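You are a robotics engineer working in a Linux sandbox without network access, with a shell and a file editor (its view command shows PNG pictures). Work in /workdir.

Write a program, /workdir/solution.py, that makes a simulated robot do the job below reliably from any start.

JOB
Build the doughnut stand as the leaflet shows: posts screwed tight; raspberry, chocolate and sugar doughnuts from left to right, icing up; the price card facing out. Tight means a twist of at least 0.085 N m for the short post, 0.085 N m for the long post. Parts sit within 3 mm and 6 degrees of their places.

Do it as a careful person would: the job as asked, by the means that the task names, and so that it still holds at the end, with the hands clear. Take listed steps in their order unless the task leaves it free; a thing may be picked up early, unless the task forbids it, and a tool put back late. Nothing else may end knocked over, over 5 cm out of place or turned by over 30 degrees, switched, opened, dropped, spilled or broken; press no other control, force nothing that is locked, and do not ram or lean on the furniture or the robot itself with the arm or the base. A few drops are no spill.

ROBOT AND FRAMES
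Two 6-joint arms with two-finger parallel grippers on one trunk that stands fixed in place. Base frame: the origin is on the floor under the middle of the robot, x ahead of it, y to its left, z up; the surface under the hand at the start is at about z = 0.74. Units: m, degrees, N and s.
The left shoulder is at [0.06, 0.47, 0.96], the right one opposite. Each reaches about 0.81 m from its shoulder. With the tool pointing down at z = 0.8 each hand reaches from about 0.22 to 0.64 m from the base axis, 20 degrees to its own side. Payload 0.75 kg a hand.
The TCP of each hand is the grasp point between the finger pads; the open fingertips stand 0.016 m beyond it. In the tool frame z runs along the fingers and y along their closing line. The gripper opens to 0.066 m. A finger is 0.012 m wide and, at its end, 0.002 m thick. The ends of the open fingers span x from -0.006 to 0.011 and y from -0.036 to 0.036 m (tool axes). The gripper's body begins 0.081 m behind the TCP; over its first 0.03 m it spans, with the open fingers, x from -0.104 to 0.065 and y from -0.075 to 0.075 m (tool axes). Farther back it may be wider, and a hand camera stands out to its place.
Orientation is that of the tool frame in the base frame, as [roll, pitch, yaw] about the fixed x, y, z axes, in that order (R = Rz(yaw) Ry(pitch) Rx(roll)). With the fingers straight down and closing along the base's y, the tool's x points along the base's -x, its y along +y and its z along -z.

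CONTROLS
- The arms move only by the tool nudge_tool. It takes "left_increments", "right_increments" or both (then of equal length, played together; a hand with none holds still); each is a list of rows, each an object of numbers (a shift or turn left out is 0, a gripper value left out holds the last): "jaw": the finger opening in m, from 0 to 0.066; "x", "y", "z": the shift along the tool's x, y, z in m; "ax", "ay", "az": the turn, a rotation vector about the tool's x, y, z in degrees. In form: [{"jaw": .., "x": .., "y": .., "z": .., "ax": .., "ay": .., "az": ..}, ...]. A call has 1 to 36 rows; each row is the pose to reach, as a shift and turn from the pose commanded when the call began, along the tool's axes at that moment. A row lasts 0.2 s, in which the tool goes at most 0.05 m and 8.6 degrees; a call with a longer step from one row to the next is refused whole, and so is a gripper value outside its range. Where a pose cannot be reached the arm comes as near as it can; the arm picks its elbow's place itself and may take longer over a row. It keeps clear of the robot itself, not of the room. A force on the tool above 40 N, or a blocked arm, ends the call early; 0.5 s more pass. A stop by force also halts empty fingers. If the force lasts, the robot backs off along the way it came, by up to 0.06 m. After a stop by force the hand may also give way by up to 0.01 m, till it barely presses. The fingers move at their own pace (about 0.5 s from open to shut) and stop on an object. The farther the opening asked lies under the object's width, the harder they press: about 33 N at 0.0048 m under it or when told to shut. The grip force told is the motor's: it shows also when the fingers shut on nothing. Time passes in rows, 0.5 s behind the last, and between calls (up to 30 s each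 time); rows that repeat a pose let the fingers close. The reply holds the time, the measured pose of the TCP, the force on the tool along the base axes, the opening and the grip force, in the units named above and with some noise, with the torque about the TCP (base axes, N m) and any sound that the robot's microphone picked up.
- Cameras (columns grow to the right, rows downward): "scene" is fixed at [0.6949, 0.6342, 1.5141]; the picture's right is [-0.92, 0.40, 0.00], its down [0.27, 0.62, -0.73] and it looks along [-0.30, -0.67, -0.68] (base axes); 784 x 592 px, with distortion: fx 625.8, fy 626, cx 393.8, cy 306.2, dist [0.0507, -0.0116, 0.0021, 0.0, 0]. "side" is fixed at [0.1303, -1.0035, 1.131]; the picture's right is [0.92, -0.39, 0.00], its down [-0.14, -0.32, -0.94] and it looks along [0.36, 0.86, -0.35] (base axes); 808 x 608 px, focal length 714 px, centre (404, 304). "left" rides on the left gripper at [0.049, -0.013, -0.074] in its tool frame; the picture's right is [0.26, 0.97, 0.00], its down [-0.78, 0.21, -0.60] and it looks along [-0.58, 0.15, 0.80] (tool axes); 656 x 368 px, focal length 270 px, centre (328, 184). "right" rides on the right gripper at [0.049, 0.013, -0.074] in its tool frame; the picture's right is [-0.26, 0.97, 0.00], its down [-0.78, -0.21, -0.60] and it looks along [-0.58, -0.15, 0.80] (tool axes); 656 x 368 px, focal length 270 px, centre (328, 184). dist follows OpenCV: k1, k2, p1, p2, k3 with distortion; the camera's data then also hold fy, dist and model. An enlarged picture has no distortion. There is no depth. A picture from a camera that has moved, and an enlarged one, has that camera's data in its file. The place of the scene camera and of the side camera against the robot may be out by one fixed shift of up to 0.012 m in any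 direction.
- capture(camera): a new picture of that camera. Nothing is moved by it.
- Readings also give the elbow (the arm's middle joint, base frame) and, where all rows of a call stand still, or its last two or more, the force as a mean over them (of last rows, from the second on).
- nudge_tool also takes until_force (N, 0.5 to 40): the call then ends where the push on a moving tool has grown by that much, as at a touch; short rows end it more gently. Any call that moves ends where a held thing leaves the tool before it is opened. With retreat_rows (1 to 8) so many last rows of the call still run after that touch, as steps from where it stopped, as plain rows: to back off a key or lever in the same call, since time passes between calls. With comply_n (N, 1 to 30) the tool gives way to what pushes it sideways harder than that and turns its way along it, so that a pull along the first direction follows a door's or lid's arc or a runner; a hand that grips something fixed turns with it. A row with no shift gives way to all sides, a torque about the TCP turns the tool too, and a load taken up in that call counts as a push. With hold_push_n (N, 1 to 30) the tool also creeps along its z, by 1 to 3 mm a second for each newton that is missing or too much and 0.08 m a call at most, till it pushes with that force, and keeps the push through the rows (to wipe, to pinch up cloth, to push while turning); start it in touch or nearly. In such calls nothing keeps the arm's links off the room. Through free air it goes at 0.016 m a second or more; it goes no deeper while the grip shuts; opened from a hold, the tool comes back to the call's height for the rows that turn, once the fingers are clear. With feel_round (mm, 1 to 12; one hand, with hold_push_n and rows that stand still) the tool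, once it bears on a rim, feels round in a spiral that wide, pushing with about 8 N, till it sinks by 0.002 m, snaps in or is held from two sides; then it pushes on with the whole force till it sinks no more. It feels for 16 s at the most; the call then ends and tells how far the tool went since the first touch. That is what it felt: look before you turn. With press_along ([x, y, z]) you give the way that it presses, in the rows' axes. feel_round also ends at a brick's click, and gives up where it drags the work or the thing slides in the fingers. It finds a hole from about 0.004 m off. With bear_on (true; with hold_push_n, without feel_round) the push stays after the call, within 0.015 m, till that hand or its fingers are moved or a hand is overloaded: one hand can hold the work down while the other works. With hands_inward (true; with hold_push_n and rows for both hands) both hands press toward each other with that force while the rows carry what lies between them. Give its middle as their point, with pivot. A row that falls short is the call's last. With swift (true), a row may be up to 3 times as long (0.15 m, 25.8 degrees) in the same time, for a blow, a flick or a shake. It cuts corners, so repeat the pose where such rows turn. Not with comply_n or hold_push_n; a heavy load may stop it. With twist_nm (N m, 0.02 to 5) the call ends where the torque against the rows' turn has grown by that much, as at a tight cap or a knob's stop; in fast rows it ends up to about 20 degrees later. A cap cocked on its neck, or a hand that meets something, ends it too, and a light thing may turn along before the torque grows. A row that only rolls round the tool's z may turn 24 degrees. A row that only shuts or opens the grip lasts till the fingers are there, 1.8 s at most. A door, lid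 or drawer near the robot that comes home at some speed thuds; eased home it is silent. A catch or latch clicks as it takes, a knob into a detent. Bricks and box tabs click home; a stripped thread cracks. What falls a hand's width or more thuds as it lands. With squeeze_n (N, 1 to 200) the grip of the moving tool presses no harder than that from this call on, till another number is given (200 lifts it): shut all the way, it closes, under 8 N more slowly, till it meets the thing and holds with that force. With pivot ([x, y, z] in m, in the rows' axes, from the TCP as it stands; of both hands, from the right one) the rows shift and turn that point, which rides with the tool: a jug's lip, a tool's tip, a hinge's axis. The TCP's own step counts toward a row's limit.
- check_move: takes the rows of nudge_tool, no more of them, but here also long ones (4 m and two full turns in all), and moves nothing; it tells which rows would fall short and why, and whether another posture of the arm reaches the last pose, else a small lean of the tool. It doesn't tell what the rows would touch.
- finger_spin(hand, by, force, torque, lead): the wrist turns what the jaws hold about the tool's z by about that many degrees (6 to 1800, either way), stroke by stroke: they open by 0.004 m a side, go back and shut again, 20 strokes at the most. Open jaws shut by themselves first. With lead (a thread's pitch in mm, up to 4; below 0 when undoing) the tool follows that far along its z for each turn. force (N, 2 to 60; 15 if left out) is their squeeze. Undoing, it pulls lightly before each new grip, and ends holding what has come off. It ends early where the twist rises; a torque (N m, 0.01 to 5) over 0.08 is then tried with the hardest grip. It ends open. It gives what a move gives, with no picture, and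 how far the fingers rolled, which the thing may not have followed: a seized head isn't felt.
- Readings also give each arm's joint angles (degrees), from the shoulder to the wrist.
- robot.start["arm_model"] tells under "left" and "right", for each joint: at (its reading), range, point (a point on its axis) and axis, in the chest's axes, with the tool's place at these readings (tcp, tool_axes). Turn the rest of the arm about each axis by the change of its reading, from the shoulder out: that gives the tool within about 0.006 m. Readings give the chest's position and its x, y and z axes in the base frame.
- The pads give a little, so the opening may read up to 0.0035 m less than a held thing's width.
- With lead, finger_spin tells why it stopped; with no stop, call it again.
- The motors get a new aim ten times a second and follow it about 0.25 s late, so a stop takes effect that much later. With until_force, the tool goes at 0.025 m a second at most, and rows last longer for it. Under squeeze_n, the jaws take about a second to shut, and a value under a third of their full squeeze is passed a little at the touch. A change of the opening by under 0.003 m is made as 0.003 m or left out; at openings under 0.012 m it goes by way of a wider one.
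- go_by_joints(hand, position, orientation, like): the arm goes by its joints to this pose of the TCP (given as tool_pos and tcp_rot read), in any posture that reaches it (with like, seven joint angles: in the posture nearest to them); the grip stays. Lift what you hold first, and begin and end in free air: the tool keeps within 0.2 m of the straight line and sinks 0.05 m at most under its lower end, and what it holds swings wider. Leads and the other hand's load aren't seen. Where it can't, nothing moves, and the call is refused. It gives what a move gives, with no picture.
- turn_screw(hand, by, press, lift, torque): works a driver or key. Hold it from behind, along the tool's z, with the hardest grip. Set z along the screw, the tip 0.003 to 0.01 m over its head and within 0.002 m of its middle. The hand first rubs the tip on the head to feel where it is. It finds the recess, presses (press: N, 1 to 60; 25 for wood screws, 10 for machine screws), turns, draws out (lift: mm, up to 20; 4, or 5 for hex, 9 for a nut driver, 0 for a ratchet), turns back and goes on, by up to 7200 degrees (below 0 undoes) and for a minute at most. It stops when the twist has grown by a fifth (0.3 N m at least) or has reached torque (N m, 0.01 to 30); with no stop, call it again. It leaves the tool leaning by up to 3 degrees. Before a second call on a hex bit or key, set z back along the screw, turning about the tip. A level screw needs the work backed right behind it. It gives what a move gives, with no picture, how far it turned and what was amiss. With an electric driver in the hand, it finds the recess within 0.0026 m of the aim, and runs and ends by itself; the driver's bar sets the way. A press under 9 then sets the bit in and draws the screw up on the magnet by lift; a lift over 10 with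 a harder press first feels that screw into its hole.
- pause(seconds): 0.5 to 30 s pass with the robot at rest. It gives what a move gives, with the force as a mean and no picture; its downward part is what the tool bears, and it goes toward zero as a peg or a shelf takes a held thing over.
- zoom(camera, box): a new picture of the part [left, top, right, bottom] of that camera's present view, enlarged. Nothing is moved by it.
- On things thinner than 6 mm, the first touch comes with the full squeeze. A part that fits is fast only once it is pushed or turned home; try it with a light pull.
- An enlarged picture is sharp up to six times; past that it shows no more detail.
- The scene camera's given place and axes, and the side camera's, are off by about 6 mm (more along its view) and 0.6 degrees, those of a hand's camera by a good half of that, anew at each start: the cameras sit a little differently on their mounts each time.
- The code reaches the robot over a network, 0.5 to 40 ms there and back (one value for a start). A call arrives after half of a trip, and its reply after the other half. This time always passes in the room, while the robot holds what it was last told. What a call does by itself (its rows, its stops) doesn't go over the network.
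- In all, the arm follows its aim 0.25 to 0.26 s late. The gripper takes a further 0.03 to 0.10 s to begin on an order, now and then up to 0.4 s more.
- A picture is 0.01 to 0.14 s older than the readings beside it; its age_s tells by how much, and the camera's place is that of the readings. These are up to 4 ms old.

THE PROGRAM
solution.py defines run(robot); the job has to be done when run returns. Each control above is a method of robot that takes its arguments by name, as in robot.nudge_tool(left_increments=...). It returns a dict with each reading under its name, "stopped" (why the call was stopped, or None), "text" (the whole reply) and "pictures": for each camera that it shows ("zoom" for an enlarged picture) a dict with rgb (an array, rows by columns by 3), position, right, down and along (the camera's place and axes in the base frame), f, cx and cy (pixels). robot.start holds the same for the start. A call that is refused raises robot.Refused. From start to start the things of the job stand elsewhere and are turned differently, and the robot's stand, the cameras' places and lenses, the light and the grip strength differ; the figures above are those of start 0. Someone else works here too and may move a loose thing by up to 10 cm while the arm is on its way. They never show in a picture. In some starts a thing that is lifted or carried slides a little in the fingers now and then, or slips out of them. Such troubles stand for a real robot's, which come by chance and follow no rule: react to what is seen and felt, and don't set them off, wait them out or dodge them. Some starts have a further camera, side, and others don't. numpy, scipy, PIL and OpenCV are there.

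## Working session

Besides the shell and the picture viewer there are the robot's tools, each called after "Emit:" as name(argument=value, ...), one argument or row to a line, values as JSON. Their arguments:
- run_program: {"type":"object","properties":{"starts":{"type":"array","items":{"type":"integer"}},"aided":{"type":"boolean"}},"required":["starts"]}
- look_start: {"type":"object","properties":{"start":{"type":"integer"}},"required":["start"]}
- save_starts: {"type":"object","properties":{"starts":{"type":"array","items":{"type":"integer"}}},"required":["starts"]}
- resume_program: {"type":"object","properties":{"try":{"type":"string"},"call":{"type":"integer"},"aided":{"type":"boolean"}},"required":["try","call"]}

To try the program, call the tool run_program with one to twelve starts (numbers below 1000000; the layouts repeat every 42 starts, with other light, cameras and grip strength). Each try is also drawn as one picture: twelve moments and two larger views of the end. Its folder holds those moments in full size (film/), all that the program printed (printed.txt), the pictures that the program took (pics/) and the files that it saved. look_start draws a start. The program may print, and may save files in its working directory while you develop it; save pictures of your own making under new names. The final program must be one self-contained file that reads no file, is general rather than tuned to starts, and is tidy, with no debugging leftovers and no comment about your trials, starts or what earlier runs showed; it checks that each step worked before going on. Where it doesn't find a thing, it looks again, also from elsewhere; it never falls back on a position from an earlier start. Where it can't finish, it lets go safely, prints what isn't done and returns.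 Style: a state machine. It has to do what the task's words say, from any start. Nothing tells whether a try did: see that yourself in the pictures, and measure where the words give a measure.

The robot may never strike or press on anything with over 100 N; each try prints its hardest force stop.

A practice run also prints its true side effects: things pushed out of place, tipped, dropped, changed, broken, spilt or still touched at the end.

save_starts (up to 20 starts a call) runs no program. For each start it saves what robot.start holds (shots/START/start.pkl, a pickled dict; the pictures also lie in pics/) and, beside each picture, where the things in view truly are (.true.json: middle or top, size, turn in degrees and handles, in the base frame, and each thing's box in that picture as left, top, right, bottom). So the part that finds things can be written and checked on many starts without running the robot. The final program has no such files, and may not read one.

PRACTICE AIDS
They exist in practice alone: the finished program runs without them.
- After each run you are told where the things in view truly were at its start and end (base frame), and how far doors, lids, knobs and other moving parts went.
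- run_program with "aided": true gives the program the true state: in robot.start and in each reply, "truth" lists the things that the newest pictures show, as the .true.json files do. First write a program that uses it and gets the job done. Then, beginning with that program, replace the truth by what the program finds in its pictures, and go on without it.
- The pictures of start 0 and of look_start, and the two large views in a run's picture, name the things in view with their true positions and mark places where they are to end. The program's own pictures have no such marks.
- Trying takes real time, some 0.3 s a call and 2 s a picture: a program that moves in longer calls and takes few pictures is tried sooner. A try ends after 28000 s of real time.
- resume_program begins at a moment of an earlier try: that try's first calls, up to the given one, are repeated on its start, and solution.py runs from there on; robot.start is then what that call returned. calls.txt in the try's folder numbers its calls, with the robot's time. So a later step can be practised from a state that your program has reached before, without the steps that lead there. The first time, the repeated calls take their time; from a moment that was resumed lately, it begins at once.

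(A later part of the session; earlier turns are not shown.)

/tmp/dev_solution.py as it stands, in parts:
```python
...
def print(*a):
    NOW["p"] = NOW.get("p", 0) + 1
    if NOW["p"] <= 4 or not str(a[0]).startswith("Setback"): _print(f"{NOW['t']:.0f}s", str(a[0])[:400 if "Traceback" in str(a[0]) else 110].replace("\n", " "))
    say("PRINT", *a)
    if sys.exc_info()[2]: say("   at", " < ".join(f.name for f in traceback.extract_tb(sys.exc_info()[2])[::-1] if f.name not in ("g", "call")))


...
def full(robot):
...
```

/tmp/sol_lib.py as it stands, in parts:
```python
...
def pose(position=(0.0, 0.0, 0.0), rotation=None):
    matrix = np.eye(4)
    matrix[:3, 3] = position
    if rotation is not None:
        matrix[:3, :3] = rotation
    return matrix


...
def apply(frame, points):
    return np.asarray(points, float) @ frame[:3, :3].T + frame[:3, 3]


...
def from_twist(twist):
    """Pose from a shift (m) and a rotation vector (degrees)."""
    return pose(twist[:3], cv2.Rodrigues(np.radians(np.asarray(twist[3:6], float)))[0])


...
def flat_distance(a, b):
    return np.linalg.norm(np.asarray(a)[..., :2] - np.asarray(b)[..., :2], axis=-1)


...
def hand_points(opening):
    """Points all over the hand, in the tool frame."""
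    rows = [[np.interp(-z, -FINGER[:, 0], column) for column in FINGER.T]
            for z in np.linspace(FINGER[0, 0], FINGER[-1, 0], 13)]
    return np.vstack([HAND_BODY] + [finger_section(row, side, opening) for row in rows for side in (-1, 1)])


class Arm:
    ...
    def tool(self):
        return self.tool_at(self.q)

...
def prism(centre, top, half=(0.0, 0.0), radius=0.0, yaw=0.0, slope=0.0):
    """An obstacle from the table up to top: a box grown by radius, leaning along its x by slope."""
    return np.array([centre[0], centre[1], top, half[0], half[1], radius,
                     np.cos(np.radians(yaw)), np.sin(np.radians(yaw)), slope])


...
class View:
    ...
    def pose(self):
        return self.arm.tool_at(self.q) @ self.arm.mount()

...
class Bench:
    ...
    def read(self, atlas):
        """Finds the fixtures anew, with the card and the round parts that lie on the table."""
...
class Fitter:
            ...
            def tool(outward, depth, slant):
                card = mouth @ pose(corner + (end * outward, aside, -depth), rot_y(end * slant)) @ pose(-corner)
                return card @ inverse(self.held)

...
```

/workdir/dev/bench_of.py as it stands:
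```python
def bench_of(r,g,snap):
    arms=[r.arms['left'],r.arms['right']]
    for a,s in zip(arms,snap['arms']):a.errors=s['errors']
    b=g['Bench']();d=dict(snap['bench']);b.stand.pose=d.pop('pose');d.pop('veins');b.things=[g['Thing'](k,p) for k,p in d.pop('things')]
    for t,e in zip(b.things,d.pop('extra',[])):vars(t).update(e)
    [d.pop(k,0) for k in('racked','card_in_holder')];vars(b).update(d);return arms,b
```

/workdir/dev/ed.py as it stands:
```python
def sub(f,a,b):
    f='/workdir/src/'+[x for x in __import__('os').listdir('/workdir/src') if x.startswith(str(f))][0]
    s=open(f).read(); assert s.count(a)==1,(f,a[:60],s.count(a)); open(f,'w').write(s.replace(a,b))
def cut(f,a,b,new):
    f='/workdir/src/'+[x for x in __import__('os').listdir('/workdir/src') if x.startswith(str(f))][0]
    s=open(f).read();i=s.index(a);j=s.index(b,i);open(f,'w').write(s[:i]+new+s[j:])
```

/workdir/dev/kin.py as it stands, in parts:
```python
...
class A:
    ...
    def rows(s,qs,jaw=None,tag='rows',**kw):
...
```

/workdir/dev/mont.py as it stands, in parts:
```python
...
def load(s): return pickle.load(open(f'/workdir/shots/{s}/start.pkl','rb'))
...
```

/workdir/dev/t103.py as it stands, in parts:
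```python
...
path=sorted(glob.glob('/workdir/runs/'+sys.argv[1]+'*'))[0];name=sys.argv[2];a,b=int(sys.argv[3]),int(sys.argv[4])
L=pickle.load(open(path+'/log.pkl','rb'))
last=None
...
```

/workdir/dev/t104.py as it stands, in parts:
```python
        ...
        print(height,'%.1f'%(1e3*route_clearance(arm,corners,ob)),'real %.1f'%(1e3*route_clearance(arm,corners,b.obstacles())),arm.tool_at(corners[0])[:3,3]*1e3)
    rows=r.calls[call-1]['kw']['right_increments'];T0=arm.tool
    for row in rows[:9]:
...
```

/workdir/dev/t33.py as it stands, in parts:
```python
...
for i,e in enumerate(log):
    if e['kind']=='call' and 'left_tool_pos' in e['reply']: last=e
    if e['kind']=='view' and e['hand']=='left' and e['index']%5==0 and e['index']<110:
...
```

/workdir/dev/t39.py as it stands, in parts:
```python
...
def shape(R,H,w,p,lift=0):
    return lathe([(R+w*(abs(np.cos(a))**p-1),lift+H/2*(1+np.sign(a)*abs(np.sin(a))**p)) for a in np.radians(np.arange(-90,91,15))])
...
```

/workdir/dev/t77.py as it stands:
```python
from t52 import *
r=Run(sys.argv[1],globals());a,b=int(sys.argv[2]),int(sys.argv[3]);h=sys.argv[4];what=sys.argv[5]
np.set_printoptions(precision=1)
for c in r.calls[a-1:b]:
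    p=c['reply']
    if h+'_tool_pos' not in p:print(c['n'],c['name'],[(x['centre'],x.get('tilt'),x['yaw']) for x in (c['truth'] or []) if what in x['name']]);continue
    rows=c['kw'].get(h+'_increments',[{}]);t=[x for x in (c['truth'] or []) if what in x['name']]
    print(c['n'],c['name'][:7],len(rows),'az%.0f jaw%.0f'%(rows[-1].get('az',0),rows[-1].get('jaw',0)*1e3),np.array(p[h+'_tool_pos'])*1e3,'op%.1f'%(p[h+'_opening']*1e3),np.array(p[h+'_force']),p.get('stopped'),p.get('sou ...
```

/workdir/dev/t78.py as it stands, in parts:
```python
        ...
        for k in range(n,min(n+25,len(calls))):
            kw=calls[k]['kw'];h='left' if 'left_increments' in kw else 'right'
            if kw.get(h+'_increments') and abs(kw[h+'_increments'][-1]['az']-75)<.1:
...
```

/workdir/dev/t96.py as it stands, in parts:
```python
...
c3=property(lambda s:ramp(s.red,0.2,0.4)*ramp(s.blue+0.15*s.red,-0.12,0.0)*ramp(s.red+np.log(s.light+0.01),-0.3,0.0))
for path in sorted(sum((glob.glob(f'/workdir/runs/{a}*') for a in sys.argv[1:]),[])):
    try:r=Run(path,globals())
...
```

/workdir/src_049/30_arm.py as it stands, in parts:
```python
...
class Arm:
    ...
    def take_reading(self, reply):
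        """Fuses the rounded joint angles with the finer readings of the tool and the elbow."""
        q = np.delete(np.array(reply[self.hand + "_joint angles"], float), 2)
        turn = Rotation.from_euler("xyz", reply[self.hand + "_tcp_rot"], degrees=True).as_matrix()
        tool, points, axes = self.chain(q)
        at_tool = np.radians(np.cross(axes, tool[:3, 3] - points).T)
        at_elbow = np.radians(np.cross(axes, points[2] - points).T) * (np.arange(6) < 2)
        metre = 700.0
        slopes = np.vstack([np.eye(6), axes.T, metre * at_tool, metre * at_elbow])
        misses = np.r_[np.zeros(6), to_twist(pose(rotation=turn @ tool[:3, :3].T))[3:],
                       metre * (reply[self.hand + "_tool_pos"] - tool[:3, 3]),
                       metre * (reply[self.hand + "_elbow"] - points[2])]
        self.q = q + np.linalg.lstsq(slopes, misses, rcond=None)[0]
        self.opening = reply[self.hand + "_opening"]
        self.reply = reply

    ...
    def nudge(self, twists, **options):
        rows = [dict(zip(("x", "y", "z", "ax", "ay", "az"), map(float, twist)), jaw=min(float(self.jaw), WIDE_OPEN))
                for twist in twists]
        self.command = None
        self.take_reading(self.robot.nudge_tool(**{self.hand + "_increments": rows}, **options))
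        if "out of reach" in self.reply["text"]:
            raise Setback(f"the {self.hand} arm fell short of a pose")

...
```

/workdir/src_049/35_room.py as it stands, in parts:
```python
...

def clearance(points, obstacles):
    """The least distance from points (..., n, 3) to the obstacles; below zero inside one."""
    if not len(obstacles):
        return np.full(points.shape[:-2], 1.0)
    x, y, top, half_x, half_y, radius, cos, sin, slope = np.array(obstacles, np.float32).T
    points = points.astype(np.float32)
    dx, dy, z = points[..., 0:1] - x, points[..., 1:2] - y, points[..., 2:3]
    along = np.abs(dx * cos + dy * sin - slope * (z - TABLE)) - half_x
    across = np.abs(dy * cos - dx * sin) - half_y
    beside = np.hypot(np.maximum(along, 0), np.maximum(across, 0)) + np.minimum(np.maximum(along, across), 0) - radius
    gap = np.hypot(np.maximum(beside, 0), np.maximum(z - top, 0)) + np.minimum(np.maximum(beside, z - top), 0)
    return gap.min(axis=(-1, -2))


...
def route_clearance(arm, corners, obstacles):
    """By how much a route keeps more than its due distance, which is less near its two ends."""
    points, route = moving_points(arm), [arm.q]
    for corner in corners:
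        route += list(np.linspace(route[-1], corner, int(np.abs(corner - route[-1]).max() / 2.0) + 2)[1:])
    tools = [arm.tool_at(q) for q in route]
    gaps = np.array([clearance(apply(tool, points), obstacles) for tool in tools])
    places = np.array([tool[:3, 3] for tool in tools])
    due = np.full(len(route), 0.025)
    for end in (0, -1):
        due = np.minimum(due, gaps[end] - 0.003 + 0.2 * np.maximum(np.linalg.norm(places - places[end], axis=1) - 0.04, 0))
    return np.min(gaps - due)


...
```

```bash
cd /workdir/dev; cat > e.py <<'E'
from ed import *
sub(35,'''def clearance(points, obstacles):
    """The least distance from points (..., n, 3) to the obstacles; below zero inside one."""
    if not len(obstacles):
        return np.full(points.shape[:-2], 1.0)
    x, y''','''def gaps_to(points, obstacles):
    """The least distance from points (..., n, 3) to each obstacle; below zero inside it."""
    x, y''')
sub(35,'''    return gap.min(axis=(-1, -2))
''','''    return gap.min(axis=-2)


def clearance(points, obstacles):
    return gaps_to(points, obstacles).min(axis=-1) if len(obstacles) else np.full(points.shape[:-2], 1.0)
''')
sub(35,'''    """By how much a route keeps more than its due distance, which is less near its two ends."""''',
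'''    """By how much a route keeps more than its due distance, which is less near its two ends.

    An obstacle that the hand is inside of at one end is no excuse for coming too near any other.
    """''')
sub(35,'''    gaps = np.array([clearance(apply(tool, points), obstacles) for tool in tools])
    places = np.array([tool[:3, 3] for tool in tools])
    due = np.full(len(route), 0.025)
    for end in (0, -1):
        due = np.minimum(due, gaps[end] - 0.003 + 0.2 * np.maximum(np.linalg.norm(places - places[end], axis=1) - 0.04, 0))
''','''    gaps = np.array([gaps_to(apply(tool, points), obstacles) for tool in tools])
    places, due = np.array([tool[:3, 3] for tool in tools]), 0.025
    for end in (0, -1):
        granted = np.minimum(gaps[end], gaps[end][gaps[end] > 0].min()) - 0.003
        due = np.minimum(due, granted + 0.2 * np.maximum(np.linalg.norm(places - places[end], axis=1, keepdims=True) - 0.04, 0))
''')
E
python3 e.py; python3 t104.py | grep -v "^    "
cat > t105.py <<'E'
# things that moved while not held, with the least distance of the moving hand's commanded path
from t52 import *
import glob,re
np.set_printoptions(precision=0)
for path in sorted(sum((glob.glob(f'/workdir/runs/{a}*') for a in sys.argv[1:]),[])):
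    try:L=pickle.load(open(path+'/log.pkl','rb'))
    except Exception:continue
    calls=[e for e in L if e['kind']=='call'];known=[];prev=None;since={}
    for i,c in enumerate(calls):
        T=[x for x in (c['truth'] or []) if 'centre' in x]
        if prev is not None and c['name']=='nudge_tool' and T:
            h='left' if 'left_increments' in c['kw'] else 'right';rows=c['kw'][h+'_increments'];p=prev['reply']
            T0=pose(p[h+'_tool_pos'],Rotation.from_euler('xyz',p[h+'_tcp_rot'],degrees=True).as_matrix())
            tcp=[T0[:3,3],np.array(c['reply'][h+'_tool_pos'])]
            for x in T:
                same=[y for y in known if y['name']==x['name']]
                if not same:continue
                d=min(np.linalg.norm(np.subtract(y['centre'],x['centre'])) for y in same)
                gone=[y for y in same if min(np.linalg.norm(np.subtract(y['centre'],z['centre'])) for z in T if z['name']==x['name'])>0.0018 and np.linalg.norm(np.subtract(y['centre'],x['centre']))<0.13]
                if d>0.0018 and gone and (len(rows)>12 or 'base' in x['name'] and c['reply'][h+'_opening']>0.012) and np.linalg.norm(tcp[1]-x['centre'])>0.06:
                    y=min(gone,key=lambda y:np.linalg.norm(np.subtract(y['centre'],x['centre'])))
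                    if np.linalg.norm(tcp[0]-y['centre'])<0.05 and rows[-1]['jaw']==0:continue
                    P=np.concatenate([apply(T0@from_twist([row[k] for k in('x','y','z','ax','ay','az')]),hand_points(0.066)) for row in rows])
                    top=y['foot_top_z'][1] if 'foot_top_z' in y else y['centre'][2]
                    if 'base' in y['name']:top=0.88
                    g=clearance(P,[prism(y['centre'],top,np.array(y['size'][:2])/2,yaw=y['yaw'])])
                    print(path.split('/')[-1],c['n'],x['name'][:22],np.array(y['centre'])*1e3,np.subtract(x['centre'],y['centre'])*1e3,'rows',len(rows),'gap %.0f'%(g*1e3))
        if T and c['name']!='capture' or T and not known:known=T
        elif T:known=T
        if 'left_tool_pos' in c['reply']:prev=c
E
python3 t105.py 039 041 045 049 | awk '$NF<30' | awk '!s[$1 $2]++' | head -70
```

```text
call 719 tool [330.3  85.9 834.3] tilt 20.988284726816033 q [ 68.6  52.3  52.1 -18.1  63.8  51.7] built [['disc', 'short post', 'raspberry'], ['disc', 'long post'], ['disc', 'short post']] posts [[341.1  92.6]
 [385.3  20. ]
 [429.5 -52.6]]
0.0 -22.5 real -22.5 [ 260. -570. 1050.]
0.82 -22.5 real -22.5 [330.3  85.9 834.3]
0.86 -24.5 real -24.5 [330.3  85.9 860. ]
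0.9 -11.5 real -11.5 [330.3  85.9 900. ]
0.94 3.0 real 3.0 [330.3  85.9 940. ]
0.98 3.0 real 3.0 [330.3  85.9 980. ]
1.04 3.0 real 3.0 [ 317.2   58.9 1040. ]
1.1 3.0 real 3.0 [ 304.1   32.  1100. ]
call 801 tool [377.3  30.6 856.9] tilt 10.89810173501826 q [59.2 48.4 53.2 -6.9 71.  33.5] built [['disc', 'short post', 'raspberry', 'raspberry'], ['disc', 'long post'], ['disc', 'short post']] posts [[ 381.6   32.6]
 [ 418.3  -44.1]
 [ 455.  -120.8]]
0.0 -23.4 real -23.4 [ 260. -570. 1050.]
0.82 -23.4 real -23.4 [377.3  30.6 856.9]
0.86 -23.2 real -23.2 [377.3  30.6 860. ]
0.9 -10.6 real -10.6 [377.3  30.6 900. ]
0.94 3.0 real 3.0 [377.3  30.6 940. ]
0.98 3.0 real 3.0 [377.3  30.6 980. ]
1.04 3.0 real 3.0 [ 361.2    5.2 1040. ]
1.1 3.0 real 3.0 [ 345.2  -20.1 1100. ]
call 830 tool [384.1  28.3 874.7] tilt 7.49831725090833 q [58.1 51.5 43.6 -5.2 80.6 30.6] built [['disc', 'short post', 'raspberry', 'raspberry', 'raspberry'], ['disc', 'long post'], ['disc', 'short post']] posts [[ 381.6   32.6]
 [ 418.3  -44.1]
 [ 455.  -120.8]]
0.0 -18.4 real -18.4 [ 260. -570. 1050.]
0.82 -18.4 real -18.4 [384.1  28.3 874.7]
0.86 -18.4 real -18.4 [384.1  28.3 874.7]
0.9 -3.9 real -3.9 [384.1  28.3 900. ]
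0.94 3.0 real 3.0 [384.1  28.3 940. ]
0.98 3.0 real 3.0 [378.7  20.  980. ]
1.04 3.0 real 3.0 [ 362.3   -5.2 1040. ]
1.1 3.0 real 3.0 [ 340.5  -38.7 1100. ]
039_start14 1305 marble stand base [438. 163. 762.] [4. 6. 0.] rows 23 gap -63
039_start27 1149 marble stand base [402.  71. 762.] [-11.   8.   0.] rows 7 gap -58
049_start42 719 marble stand base [361.   3. 762.] [ 32. -62.   0.] rows 30 gap -50
049_start42 801 marble stand base [393. -59. 762.] [ 2. -3.  0.] rows 27 gap -33
049_start46 331 marble stand base [398. 118. 762.] [1. 3. 0.] rows 5 gap -31
```

```bash
cd /workdir/dev; F='veins\|   fit\|   held \|== call\|press\|picked\|find_base\|play\|hauled\|outlines'; for p in "039_start14 1305" "039_start27 1149" "049_start46 331"; do set -- $p; echo == $1; awk -v n=$2 '{c=substr($2,2)+0; if(c>=n-14&&c<=n+6)print}' ../runs/$1/trace.txt | grep -v 'veins\|   fit\|   held ' | cut -c1-150; done; python3 t77.py 039_start14 1302 1306 left base | cut -c1-170; python3 t77.py 039_start27 1146 1150 left base| cut -c1-170; python3 t77.py 049_start46 328 332 left base| cut -c1-170; python3 t105.py 03[3678] 04[0234] | awk '$NF<30' | awk '!s[$1 $2]++' | head -40
```

```text
== 039_start14
1977s c1291 v321 == call 1291 CENTRE
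1981s c1293 v322    stack 1 1 chocolate [ 1.9 -0.1] true [ 2.7 -1.7]
1995s c1300 v323 STOP stopped in row 9 (left hand): the held thing left the tool; the commanded pose is now the measured one
1995s c1300 v323 PRINT Setback in CENTRE: the left arm was stopped: stopped in row 9 (left hand): the held thing left the tool; the commanded pose is 
1995s c1300 v323    at send < send < grip < retake_ring < centre < work
2000s c1304 v323 survey
== 039_start27
1712s c1135 v255    stack 1 1 chocolate [1.5 0.6] true [-0.  -0.1]
1738s c1146 v256 PRINT Setback in CENTRE: the fingers missed the doughnut on its post
1738s c1146 v256    at retake_ring < centre < work
1743s c1149 v256 survey
== 049_start46
496s c320 v99    picked False 0.0359 0.0
496s c320 v99 == call 320 TIDY
496s c320 v99 ferry
501s c322 v100 pick right long post [409.3 127.8 784.5] tilt 51 az 129
518s c333 v104    picked True 0.0125 33.1
518s c333 v104 set_down [364.   0. 740.]
529s c337 v104    press 0.7 of 0.0 [ 0.6 -0.7]
1302 nudge_t 3 az0 jaw59 [472.9 167.1 803.7] op58.6 [ 0.7 -1.   1.8] None None [([0.438, 0.163, 0.762], 0, -102.0)]
1303 go_by_j 1 az0 jaw0 [472.4 167.  803.2] op58.6 [ 1.3 -1.9 -0.6] None None [([0.438, 0.163, 0.762], 0, -102.0)]
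1304 nudge_t 7 az0 jaw59 [441.5 169.1 829.7] op58.6 [ 2.1 -3.1 -2.6] None None [([0.438, 0.163, 0.762], 0, -102.0)]
1305 nudge_t 23 az-17 jaw59 [ 254.2  564.5 1046.6] op58.6 [3.2 0.3 1.4] None None [([0.442, 0.169, 0.762], 0, -102.0)]
1306 nudge_t 3 az-0 jaw66 [ 254.4  565.4 1046.6] op65.5 [1.6 1.5 0.5] None None [([0.442, 0.169, 0.762], 0, -102.0)]
1146 nudge_t 9 az0 jaw0 [378.   58.9 812.3] op13.3 [-0.6  0.8  3.3] None None [([0.402, 0.071, 0.762], 0, 92.0)]
1147 pause 1 az0 jaw0 [378.1  58.8 812.1] op13.5 [-0.5  1.4  2.9] None None [([0.402, 0.071, 0.762], 0, 92.0)]
1148 nudge_t 3 az-1 jaw26 [378.4  59.  811.9] op22.2 [-1.6  0.   1.9] None None [([0.402, 0.071, 0.762], 0, 92.0)]
1149 nudge_t 7 az0 jaw26 [362.3  71.9 838. ] op22.2 [ 12.4 -11.8 -11.2] None None [([0.391, 0.079, 0.762], 0, 90.0)]
1150 nudge_t 24 az-36 jaw26 [ 254.4  578.5 1046.8] op22.4 [2.7 1.1 0.9] None None [([0.468, 0.258, 0.762], 0, 66.0)]
328 capture [([0.398, 0.118, 0.762], 0, -8.0)]
329 nudge_t 1 az0 jaw0 [ 252.8  578.3 1048.6] op65.8 [ 1.8 -0.2  0.1] None None [([0.398, 0.118, 0.762], 0, -8.0)]
330 nudge_t 1 az0 jaw0 [ 252.8  578.3 1048.6] op65.8 [ 0.2  0.6 -0.8] None None [([0.398, 0.118, 0.762], 0, -8.0)]
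331 nudge_t 1 az0 jaw0 [ 252.8  578.3 1048.6] op65.8 [ 0.  -0.1  0.7] None None [([0.399, 0.121, 0.762], 0, -7.0)]
332 nudge_t 1 az0 jaw0 [ 252.8  578.3 1048.6] op65.8 [-0.4 -0.1  0. ] None None [([0.399, 0.121, 0.762], 0, -7.0)]
037_start19 756 mini raspberry doughnu [396.  33. 829.] [2. 0. 0.] rows 25 gap 1
037_start19 897 marble stand base [434. 113. 762.] [-1.  3.  0.] rows 27 gap -30
```

```bash
cd /workdir/dev; python3 t77.py 049_start46 744 756 left raspberry | cut -c1-100; awk '{c=substr($2,2)+0; if(c>=731&&c<=761)print}' ../runs/049_start46/trace.txt | cut -c1-150; python3 judge.py 036 037 038 039 041 045 049 | grep OK | python3 -c "
import sys,re,numpy as np
L=[]
for l in sys.stdin:
    for fl,vals in re.findall(r'(rasp|choc|sugar) ([0-9. ]+)',l):
        v=[float(x) for x in vals.split()]
        for k,x in enumerate(v):L.append((k,k==len(v)-1,x))
L=np.array(L)
for k in range(4):
    m=L[:,0]==k;print(k,m.sum(),np.percentile(L[m,2],[50,90]).round(2),np.sort(L[m,2])[-8:])
"
```

```text
744 nudge_t 1 az0 jaw0 [ 251.2  578.8 1046.9] op66.0 [ 1.8 -0.1  0.3] None None [([0.407, -0.163, 0.
745 capture [([0.407, -0.163, 0.756], 0, 100.0), ([0.315, 0.149, 0.882], 1, -160.0), ([0.316, 0.153,
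746 nudge_t 1 az0 jaw0 [ 251.1  578.8 1046.9] op66.0 [ 0.3 -0.3  1.2] None None [([0.407, -0.163, 0.
747 nudge_t 1 az0 jaw0 [ 251.1  578.8 1046.9] op66.0 [2.2 0.2 0. ] None None [([0.407, -0.163, 0.756
748 nudge_t 1 az0 jaw0 [ 251.1  578.8 1046.9] op66.0 [ 0.9 -0.2  0.8] None None [([0.407, -0.163, 0.
749 nudge_t 1 az0 jaw0 [ 251.1  578.8 1046.9] op66.0 [-0.3  0.8  0.3] None None [([0.407, -0.163, 0.
750 nudge_t 1 az0 jaw0 [ 251.   578.8 1046.9] op66.0 [0.8 0.9 0.8] None None [([0.407, -0.163, 0.756
751 nudge_t 1 az0 jaw0 [ 251.   578.8 1046.9] op66.0 [ 1.1 -0.2  0. ] None None [([0.407, -0.163, 0.
752 nudge_t 1 az0 jaw0 [ 250.9  578.6 1046.8] op66.0 [ 1.3 -0.3  0.6] None None [([0.407, -0.163, 0.
753 nudge_t 1 az0 jaw0 [ 250.9  578.6 1046.8] op66.0 [1.1 0.5 0.2] None None [([0.407, -0.163, 0.756
754 nudge_t 1 az0 jaw0 [ 250.9  578.6 1046.8] op66.0 [ 0.1 -0.7  0.6] None None [([0.407, -0.163, 0.
755 nudge_t 1 az0 jaw0 [ 250.9  578.6 1046.8] op66.0 [ 0.5 -0.4  0.5] None None [([0.407, -0.163, 0.
756 nudge_t 1 az0 jaw0 [ 250.9  578.6 1046.8] op66.0 [ 0.4 -0.1 -0.1] None None [([0.407, -0.163, 0.
1071s c733 v133    fit raspberry  [-0.5 -1.3  0.   0.  -0.  -0. ] s0.93
1072s c735 v134    fit raspberry  [-0.7 -0.3 -0.   0.  -0.   0. ] s0.95
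1082s c743 v135    held raspberry [0.2 0.6 0.3] [ 0.  0. -0.] s0.87
1082s c743 v135    picked True 0.0476 3.8
1082s c743 v135 thread_ring 0
1086s c745 v136    held raspberry [-0.1  0.2  0.2] [ 0.  0. -0.] s0.75
1086s c745 v136    veins 51 [1.  3.7 0.3 1.2]
1100s c759 v136 == call 759 CENTRE
1106s c761 v137    veins 52 [0.6 3.9 0.2 1.2]
1106s c761 v137    stack 0 2 raspberry [ 0.4 -0.7] true [ 1.3 -0.1]
1106s c761 v137 == call 761 DOUGHNUTS
1106s c761 v137 ferry
0 66 [1.05 1.9 ] [1.9 1.9 2.  2.3 2.7 2.9 3.2 3.5]
1 65 [1.  1.8] [1.8 1.8 1.9 1.9 2.1 2.3 2.3 3.4]
2 65 [1.   1.86] [1.8 1.9 1.9 2.1 2.1 2.2 2.2 2.3]
3 22 [1.15 1.7 ] [1.2 1.4 1.4 1.6 1.7 1.7 1.8 2. ]
```

```bash
cd /workdir/dev; python3 t77.py 049_start46 744 758 right zzz | cut -c1-100; python3 judge.py 036 037 038 039 041 045 | grep -E " (2\.[6-9]|3\.[0-9])" | cut -c1-130; cat > t106.py <<'E'
# height of the held ring's centre over its seat at the end of the fast lowering, and at release
from t52 import *
import glob,re
out=[]
for path in sorted(sum((glob.glob(f'/workdir/runs/{a}*') for a in sys.argv[1:]),[])):
    try:L=pickle.load(open(path+'/log.pkl','rb'));T=open(path+'/trace.txt').read()
    except Exception:continue
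    C={e['n']:e for e in L if e['kind']=='call'}
    for m in re.finditer(r' c(\d+) v\d+ thread_ring (\d)(.*?) c(\d+) v\d+ == call \d+ CENTRE',T,re.S):
        a,b,s=int(m[1]),int(m[4]),int(m[2])
        if b-a>40 or not C[b]['truth']:continue
        h='left' if 'left_increments' in C[b]['kw'] else 'right'
        tcp=np.array(C[b-1]['reply'][h+'_tool_pos'])
        def rings(n):return sorted((x for x in C[n]['truth'] or [] if 'mini' in x['name'] and np.linalg.norm(x['centre'][:2]-tcp[:2])<0.025),key=lambda x:x['centre'][2])
        end=rings(b)
        if not end:continue
        z0=end[-1]['centre'][2]
        zs=[(n,rings(n)[-1]['centre'][2]-z0,max(x.get('tilt',0) for x in rings(n)[:-1] or [{}])) for n in range(a+1,b) if rings(n) and C[n]['name']=='nudge_tool']
        zs=[z for z in zs if z[1]<0.02]
        if len(zs)<2:continue
        out.append((zs[0][1]*1e3,zs[-2][1]*1e3,min(z[1] for z in zs[:-1])*1e3,max(z[2] for z in zs),len(zs)))
        if out[-1][3]>2:print(path.split('/')[-1],zs[0][0],out[-1])
out=np.array(out);print(len(out))
for k in range(5):print(np.percentile(out[:,k],[0,1,5,25,50,75,95,100]))
E
python3 t106.py 036 037 039 041 045 049
```

```text
744 nudge_t 19 az-29 jaw0 [315.6 138.1 891.1] op47.6 [0.4 0.1 0.9] None None []
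745 capture []
746 nudge_t 3 az0 jaw0 [317.1 141.  878.3] op47.6 [-3.2 -8.2 -0.4] None None []
747 nudge_t 1 az-0 jaw0 [317.1 142.1 881.5] op47.6 [ 1.2  4.5 -1.5] None None []
748 nudge_t 1 az-0 jaw0 [317.1 142.1 881.6] op47.6 [ 2.   4.4 -0.9] None None []
749 nudge_t 1 az-0 jaw0 [316.8 142.  880.4] op47.6 [ 3.9  7.1 -0.1] None None []
750 nudge_t 8 az1 jaw0 [318.7 138.2 819. ] op47.6 [0.  2.  1.5] None None []
751 nudge_t 3 az-0 jaw0 [318.5 139.2 816.5] op47.6 [-4.7 -7.2  1.9] None None []
752 nudge_t 1 az-0 jaw0 [318.7 139.5 816.7] op47.6 [-0.2 -1.7  2.4] None None []
753 nudge_t 1 az-0 jaw0 [318.7 139.6 816.7] op47.6 [-0.3 -0.9  2.6] None None []
754 nudge_t 1 az0 jaw0 [318.7 139.6 816.7] op47.6 [ 0.  -1.8  3.7] None None []
755 nudge_t 1 az0 jaw0 [318.7 139.6 816.7] op47.6 [-0.7 -3.3  3.3] None None []
756 nudge_t 1 az0 jaw0 [318.7 139.6 816.7] op47.6 [-0.4 -1.5  3. ] None None []
757 nudge_t 1 az0 jaw0 [318.7 139.6 816.7] op47.6 [-0.2 -0.8  2.5] None None []
758 nudge_t 4 az0 jaw66 [318.  138.5 815.3] op66.0 [ 1.4  4.1 -0.1] None None []
039_start27 BAD sb 11 | rasp 1.6 1.2 3.3 post 819 | choc 2.7 1.1 2.5 -- | sugar -- -- -- | card -- | tw [0.085, 0.085, 0.085] t 25
045_start42 BAD sb 11 | rasp 0.7 1.4 0.5 post 819 | choc 2.4 2.9 1.9 3.2 | sugar -- -- -- | card -- | tw [0.085, 0.085, 0.085] t 2
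045_start64 OK  sb 0 | rasp 1.6 1.6 1.6 post 819 | choc 1.0 1.0 1.9 1.1 | sugar 3.5 3.4 0.4 | card 0.4 z791 yaw 0 t0 | tw [0.085, 
039_start14 1158 (11.9999999999999, 4.0000000000000036, 4.0000000000000036, 180, 3)
039_start14 1208 (12.00000000000001, 6.000000000000005, 6.000000000000005, 180, 4)
049_start46 750 (3.0000000000000027, 0.0, 0.0, 5, 9)
352
[-21.   -21.     3.55   8.    10.    11.    14.    19.  ]
[-21.   0.   1.   3.   4.   5.  10.  19.]
[-21. -21.   0.   2.   3.   4.  10.  19.]
[  0.   0.   0.   0.   0.   0.   0. 180.]
[ 2.  3.  3.  3.  5.  7.  9. 14.]
```

```bash
cd /workdir/dev; grep "roll\|tighten\|PRINT" ../runs/049_start48/trace.txt | cut -c1-120 | head -70; for r in ../runs/04[159]_*; do echo -n "$(basename $r) "; grep "roll 50" $r/trace.txt | awk '{g=$NF; s=s ($6=="True"?".":"X")} END{print g, s}'; done
```

```text
227s c116 v47 PRINT Setback in PLACE_BASE: the disc is not where it was
404s c237 v80 PRINT Setback in PLACE_BASE: the base does not follow the pull
750s c510 v131 tighten 1
833s c565 v132    roll 50 True {'twist_nm': 0.085} [449.8 140.5 875.2] 22.9
843s c570 v132    roll 50 True {'twist_nm': 0.085} [450.  141.8 874.3] 23.3
853s c576 v132    roll 50 True {'twist_nm': 0.085} [450.2 142.1 873.1] 23.2
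863s c582 v132    roll 50 True {'twist_nm': 0.085} [450.8 143.2 873.5] 22.9
871s c587 v132    roll 50 True {'twist_nm': 0.085} [450.3 142.  873.8] 23.0
880s c592 v132    roll 50 True {'twist_nm': 0.085} [450.6 142.5 873.2] 22.8
889s c597 v132    roll 50 True {'twist_nm': 0.085} [450.3 142.2 874.1] 23.3
898s c602 v132    roll 50 True {'twist_nm': 0.085} [450.4 142.1 873.7] 23.1
907s c607 v132    roll 50 True {'twist_nm': 0.085} [450.4 142.1 873.9] 22.8
917s c612 v132    roll 50 True {'twist_nm': 0.085} [451.8 144.4 873.9] 23.4
925s c617 v132    roll 50 True {'twist_nm': 0.07} [449.9 141.3 874.6] 22.4
933s c621 v132    roll 50 True {'twist_nm': 0.07} [449.4 140.2 874.8] 23.0
942s c627 v132    roll 50 False {'twist_nm': 0.07} [449.7 140.8 873.5] 23.7
950s c632 v132    roll 35 True {} [449.6 140.4 873.8] 22.9
959s c637 v132    roll 35 True {} [449.7 140.5 874.1] 22.9
968s c643 v132    roll 35 True {} [450.  142.2 874.8] 23.0
1027s c699 v139 tighten 0
1109s c753 v140    roll 50 True {'twist_nm': 0.085} [464.5 224.8 851.7] 23.2
1117s c757 v140    roll 50 True {'twist_nm': 0.085} [464.8 225.6 852.3] 22.4
1126s c762 v140    roll 50 True {'twist_nm': 0.085} [463.9 223.3 854. ] 23.0
1136s c767 v140    roll 50 False {'twist_nm': 0.085} [465.2 227.  852.4] 23.1
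1146s c774 v140    roll 35 True {} [464.2 224.4 853.1] 22.9
1154s c778 v140    roll 35 True {} [464.3 224.2 853.6] 22.9
1162s c783 v140    roll 35 True {} [464.4 226.3 853. ] 23.5
1205s c821 v146 tighten 2
1293s c883 v147    roll 50 True {'twist_nm': 0.085} [434.7  57.4 853.1] 23.4
1304s c890 v147    roll 50 True {'twist_nm': 0.085} [434.7  57.1 855.3] 22.9
1315s c897 v147    roll 50 True {'twist_nm': 0.085} [435.6  58.6 852. ] 23.1
1324s c902 v147    roll 50 True {'twist_nm': 0.085} [433.7  55.3 854.3] 23.4
1336s c910 v147    roll 50 True {'twist_nm': 0.085} [434.   56.2 853.1] 22.9
1345s c915 v147    roll 50 True {'twist_nm': 0.085} [433.8  55.9 855.6] 23.5
1354s c920 v147    roll 50 True {'twist_nm': 0.085} [434.9  57.  853.5] 23.1
1364s c926 v147    roll 50 True {'twist_nm': 0.085} [433.9  55.9 855.2] 23.0
1373s c931 v147    roll 50 True {'twist_nm': 0.085} [433.7  55.5 854.3] 22.8
1385s c939 v147    roll 50 True {'twist_nm': 0.085} [433.7  55.7 852.8] 22.8
1397s c947 v147    roll 50 True {'twist_nm': 0.07} [434.   55.7 851.8] 22.6
1407s c953 v147    roll 50 True {'twist_nm': 0.07} [435.4  57.5 852.9] 23.2
1418s c959 v147    roll 50 True {'twist_nm': 0.07} [435.7  58.7 853. ] 23.2
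1424s c964 v147    roll 50 False {'twist_nm': 0.055} [434.8  57.8 853.3] 23.2
1432s c969 v147    roll 35 True {} [435.1  58.  853.5] 22.5
1441s c976 v147    roll 35 True {} [434.4  56.3 854. ] 23.5
1450s c981 v147    roll 35 True {} [434.7  56.6 855.2] 22.7
1845s c1209 v194 PRINT Setback in DOUGHNUTS: the right arm was stopped: stopped in row 8 (right hand): the held thing le
2321s c1510 v271 PRINT Not done: the post of the chocolate place was felt to hold only 0.07 N m.
041_start42  
041_start45  
041_start46  
041_start48  
041_start49  
041_start50  
041_start51 32.5 .XXX
041_start52 25.1 ...XXX
041_start53  
041_start57  
041_start63 33.0 X.X.X
041_start72  
045_start102 33.1 XX.X
045_start42 32.9 XX.X
045_start50 21.6 .........X..X.X
045_start56 33.0 X...XX
045_start60 29.6 ..XXX
045_start64 28.0 X....XX
045_start70 21.8 ...XX....X
045_start90 32.6 .X.XX
049_start42 33.6 XX.X
049_start45 27.8 ...XXX
049_start46 33.0 .XXX
049_start48 23.2 ............X...X.............X
049_start49 33.0 X.XX
049_start53 28.1 XXX
049_start56 32.7 XXX
049_start57 33.1 XXXgrep: ../runs/041_start45/trace.txt: No such file or directory
grep: ../runs/041_start46/trace.txt: No such file or directory
grep: ../runs/041_start48/trace.txt: No such file or directory
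grep: ../runs/041_start49/trace.txt: No such file or directory
grep: ../runs/041_start53/trace.txt: No such file or directory
grep: ../runs/041_start57/trace.txt: No such file or directory
grep: ../runs/041_start72/trace.txt: No such file or directory
```

```bash
cd /workdir/dev; cat > t107.py <<'E'
from t52 import *
import glob
for path in sorted(sum((glob.glob(f'/workdir/runs/{a}*') for a in sys.argv[1:]),[])):
    try:L=pickle.load(open(path+'/log.pkl','rb'))
    except Exception:continue
    D={}
    for c in L:
        if c['kind']!='call' or c['name']!='nudge_tool':continue
        h='left' if 'left_increments' in c['kw'] else 'right';rows=c['kw'][h+'_increments'];r=rows[-1]
        if r['x']==r['y']==r['z']==r['ax']==0 and r['az'] in(75,50,35) and r['jaw']==0:
            D.setdefault(r['az'] if not c['reply']['stopped'] else 'stop',[]).append(c['reply'][h+'_torque'][2]);g=c['reply'][h+'_grip_force']
    if D:print(path.split('/')[-1],g,' | '.join('%s n%d %.3f sd %.3f'%(k,len(v),np.mean(v),np.std(v)) for k,v in sorted(D.items(),key=lambda kv:str(kv[0]))))
E
python3 t107.py 041 045 049
```

```text
041_start51 33.1 35.0 n9 0.211 sd 0.032 | 50.0 n1 0.210 sd 0.000 | 75.0 n60 0.069 sd 0.038 | stop n3 -0.150 sd 0.016
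041_start52 26.0 35.0 n9 0.157 sd 0.021 | 50.0 n3 0.183 sd 0.019 | 75.0 n60 0.056 sd 0.030 | stop n3 -0.123 sd 0.012
041_start63 32.8 35.0 n9 0.156 sd 0.042 | 50.0 n2 0.130 sd 0.020 | 75.0 n64 0.055 sd 0.028 | stop n3 -0.117 sd 0.017
045_start102 33.4 35.0 n9 0.198 sd 0.020 | 50.0 n1 0.170 sd 0.000 | 75.0 n60 0.066 sd 0.033 | stop n3 -0.103 sd 0.012
045_start42 33.1 35.0 n9 0.174 sd 0.024 | 50.0 n1 0.170 sd 0.000 | 75.0 n60 0.069 sd 0.030 | stop n3 -0.140 sd 0.022
045_start50 20.6 35.0 n9 0.128 sd 0.030 | 50.0 n12 0.118 sd 0.047 | 75.0 n60 0.062 sd 0.028 | stop n3 -0.097 sd 0.012
045_start56 32.8 35.0 n9 0.153 sd 0.031 | 50.0 n3 0.083 sd 0.034 | 75.0 n60 0.055 sd 0.028 | stop n3 -0.127 sd 0.025
045_start60 30.3 35.0 n9 0.153 sd 0.033 | 50.0 n2 0.150 sd 0.020 | 75.0 n60 0.068 sd 0.027 | stop n3 -0.090 sd 0.036
045_start64 27.7 35.0 n9 0.151 sd 0.021 | 50.0 n4 0.182 sd 0.011 | 75.0 n60 0.056 sd 0.029 | stop n3 -0.110 sd 0.033
045_start70 21.6 35.0 n9 0.107 sd 0.018 | 50.0 n7 0.146 sd 0.033 | 75.0 n60 0.057 sd 0.028 | stop n3 -0.113 sd 0.017
045_start90 31.8 35.0 n9 0.162 sd 0.034 | 50.0 n2 0.120 sd 0.010 | 75.0 n60 0.063 sd 0.029 | stop n3 -0.080 sd 0.016
049_start42 33.5 35.0 n9 0.169 sd 0.060 | 50.0 n1 0.070 sd 0.000 | 75.0 n60 0.069 sd 0.031 | stop n3 -0.123 sd 0.021
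049_start45 28.1 35.0 n9 0.136 sd 0.045 | 50.0 n3 0.147 sd 0.017 | 75.0 n60 0.065 sd 0.029 | stop n3 -0.070 sd 0.050
049_start46 32.5 35.0 n9 0.167 sd 0.041 | 50.0 n1 0.200 sd 0.000 | 75.0 n60 0.071 sd 0.034 | stop n3 -0.133 sd 0.037
049_start48 22.7 35.0 n9 0.133 sd 0.039 | 50.0 n28 0.107 sd 0.034 | 75.0 n60 0.067 sd 0.026 | stop n3 -0.047 sd 0.061
049_start49 32.9 35.0 n9 0.138 sd 0.021 | 50.0 n1 0.220 sd 0.000 | 75.0 n60 0.061 sd 0.029 | stop n3 -0.160 sd 0.036
049_start53 27.3 35.0 n9 0.153 sd 0.032 | 75.0 n60 0.057 sd 0.028 | stop n3 -0.123 sd 0.021
049_start56 32.7 35.0 n9 0.136 sd 0.030 | 75.0 n60 0.061 sd 0.030 | stop n3 -0.117 sd 0.025
049_start57 33.2 35.0 n9 0.151 sd 0.042 | 75.0 n61 0.068 sd 0.034 | stop n3 -0.160 sd 0.016
```

```bash
cd /workdir/dev; cat > t108.py <<'E'
from t52 import *
import glob
for path in sorted(sum((glob.glob(f'/workdir/runs/{a}*') for a in sys.argv[1:]),[])):
    try:L=pickle.load(open(path+'/log.pkl','rb'))
    except Exception:continue
    seq=[];print(path.split('/')[-1])
    def flush():
        if seq:
            y=np.unwrap([s[1] for s in seq],period=360);k=max(i for i,s in enumerate(seq) if s[0]==75)
            print('  g%.0f'%seq[-1][3],'total %.0f |'%(y[-1]-y[0]),' '.join('%s%+.0f'%({75:'r',50:'p',35:'s'}[s[0]]+('X' if s[2] else ''),b-a) for s,a,b in list(zip(seq[1:],y,y[1:]))[k-3:]))
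        seq.clear()
    for c in L:
        if c['kind']!='call' or c['name']!='nudge_tool' or not c['truth']:continue
        h='left' if 'left_increments' in c['kw'] else 'right';rows=c['kw'][h+'_increments'];r=rows[-1]
        if r['x']==r['y']==r['z']==r['ax']==0 and r['az'] in(75,50,35) and r['jaw']==0:
            p=[x for x in c['truth'] if 'post' in x['name'] and 'centre' in x and flat_distance(x['centre'],c['reply'][h+'_tool_pos'])<0.025]
            if not p:continue
            if r['az']==75 and seq and seq[-1][0]!=75:flush()
            seq.append((r['az'],p[0]['yaw'],bool(c['reply']['stopped']),c['reply'][h+'_grip_force']))
    flush()
E
python3 t108.py 045_start50 045_start70 045_start102 049
```

```text
045_start102
  g33 total -1388 | r-75 r-75 r-40 p+0 pX+0 s-1 s+0 s+0
045_start50
  g21 total -1384 | r-75 r-74 r-41 p+0 p+0 pX+0 s+0 s+0 s-1
045_start70
  g22 total -1378 | r-75 r-75 r-31 pX+0 s+0 s+0 s-1
049_start42
  g32 total -1389 | r-75 r-75 r-44 pX+0 s+0 s+0 s+0
049_start45
  g28 total -1385 | r-75 r-75 r-40 pX+0 s+0 s+0 s-1
049_start46
  g32 total -1449 | r-75 r-76 r-75 pX-25 s-3 s+0 s+0
049_start48
  g24 total -1385 | r-75 r-75 r-38 p-1 p+0 p+0 pX+0 s+0 s+0 s+0
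049_start49
  g33 total -1389 | r-75 r-75 r-40 p-1 pX+0 s+0 s+0 s+0
049_start53
  g27 total -1371 | r-75 r-74 r-25 pX+0 s+0 s+0 s+0
049_start56
  g33 total -1388 | r-75 r-74 r-41 pX+0 s-1 s+0 s+0
049_start57
  g33 total -1448 | r-74 r-76 r-28 pX+0 s+0 s+0 s-1
```

```bash
cd /workdir; grep -l "finger_spin" runs/*/calls.txt | head; grep -l finger_spin dev/*.py | head; ls dev | tr '\n' ' '; cat dev/resume.py; cat dev/build.py; ls runs/049_start48
```

```text
runs/004_start0/calls.txt
runs/009_start21/calls.txt
runs/010_start21/calls.txt
runs/013_start21/calls.txt
runs/016_start4/calls.txt
runs/023_start4/calls.txt
runs/024_start4/calls.txt
dev/x2.py
dev/x7.py
a.py an1.py an2.py an3.py an4.py an5.py an6.py an7.py bench_of.py benches.pkl benches2.pkl build.py common.py e.py e1.py e2.py e3.py ed.py hook.py judge.py kin.py l1.py mont.py none.py ov.py r535.py ref0.pkl reg1.pkl resume.py rolls.sh show.py stack_rows.npy t1.py t10.py t100.py t101.py t102.py t103.py t104.py t105.py t106.py t107.py t108.py t11.py t12.py t13.py t14.py t15.py t16.py t17.py t18.py t2.py t20.py t21.py t22.py t23.py t24.py t25.py t26.py t27.py t28.py t29.py t3.py t30.py t31.py t32.py t33.py t34.py t35.py t36.py t37.py t38.py t39.py t4.py t40.py t41.py t42.py t43.py t44.py t45.py t46.py t47.py t48.py t49.py t5.py t50.py t51.py t52.py t53.py t54.py t55.py t56.py t57.py t58.py t59.py t6.py t60.py t61.py t62.py t63.py t64.py t65.py t66.py t67.py t68.py t69.py t7.py t70.py t71.py t72.py t73.py t74.py t75.py t76.py t77.py t78.py t8.py t9.py t90.py t91.py t92.py t93.py t94.py t95.py t96.py t97.py t98.py t99.py tile.py truth.pkl vis0.py x0.py x1.py x2.py x3.py x4.py x5.py x6.py x7.py x_base.py x_drop.py x_flip.py x_probe.py x_ring.py xrel.py xtq.py # resume.py RUN CALL [experiments]: builds solution.py that goes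 on from the last snapshot at or before CALL
import sys,pickle,zlib,base64,glob;sys.path.insert(0,'/workdir/dev')
import numpy as np
from common import source
def build(snap,names):
    blob=base64.b64encode(zlib.compress(pickle.dumps(snap))).decode()
    s=source()+open('/workdir/dev/hook.py').read()+f'\nimport zlib,base64\nSNAP=pickle.loads(zlib.decompress(base64.b64decode("{blob}")))\n'+''.join(open(f'/workdir/dev/{a}.py').read() for a in names)
    compile(s,'solution.py','exec');open('/workdir/solution.py','w').write(s);print('resume at call',snap['call'],snap.get('state'),len(s)//1000,'kB')
if __name__=='__main__':
    log=pickle.load(open(sorted(glob.glob(f'/workdir/runs/{sys.argv[1]}*'))[-1]+'/log.pkl','rb'))
    snap=[e for e in log if e.get('what')=='snap' and e['call']<=int(sys.argv[2])][-1]
    v=[e for e in log if e.get('what')=='bench'][-1]['veins'];v=v if isinstance(v,dict) else dict(left=v,right=v)
    snap['bench']['veins']={h:x.astype(np.float16) for h,x in v.items()}
    build(snap,sys.argv[3:])
import sys;sys.path.insert(0,'/workdir/dev')
from common import source
s=source()
if len(sys.argv)>1:
    s+=open('/workdir/dev/hook.py').read()+''.join(open(f'/workdir/dev/{a}.py').read() for a in sys.argv[1:])
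else: s=s.rstrip()+'\n'
compile(s,'solution.py','exec');open('/workdir/solution.py','w').write(s);print(len(s.splitlines()),'lines')
calls.txt
film
film.png
log.pkl
pics
printed.txt
solution.py
trace.txt
```

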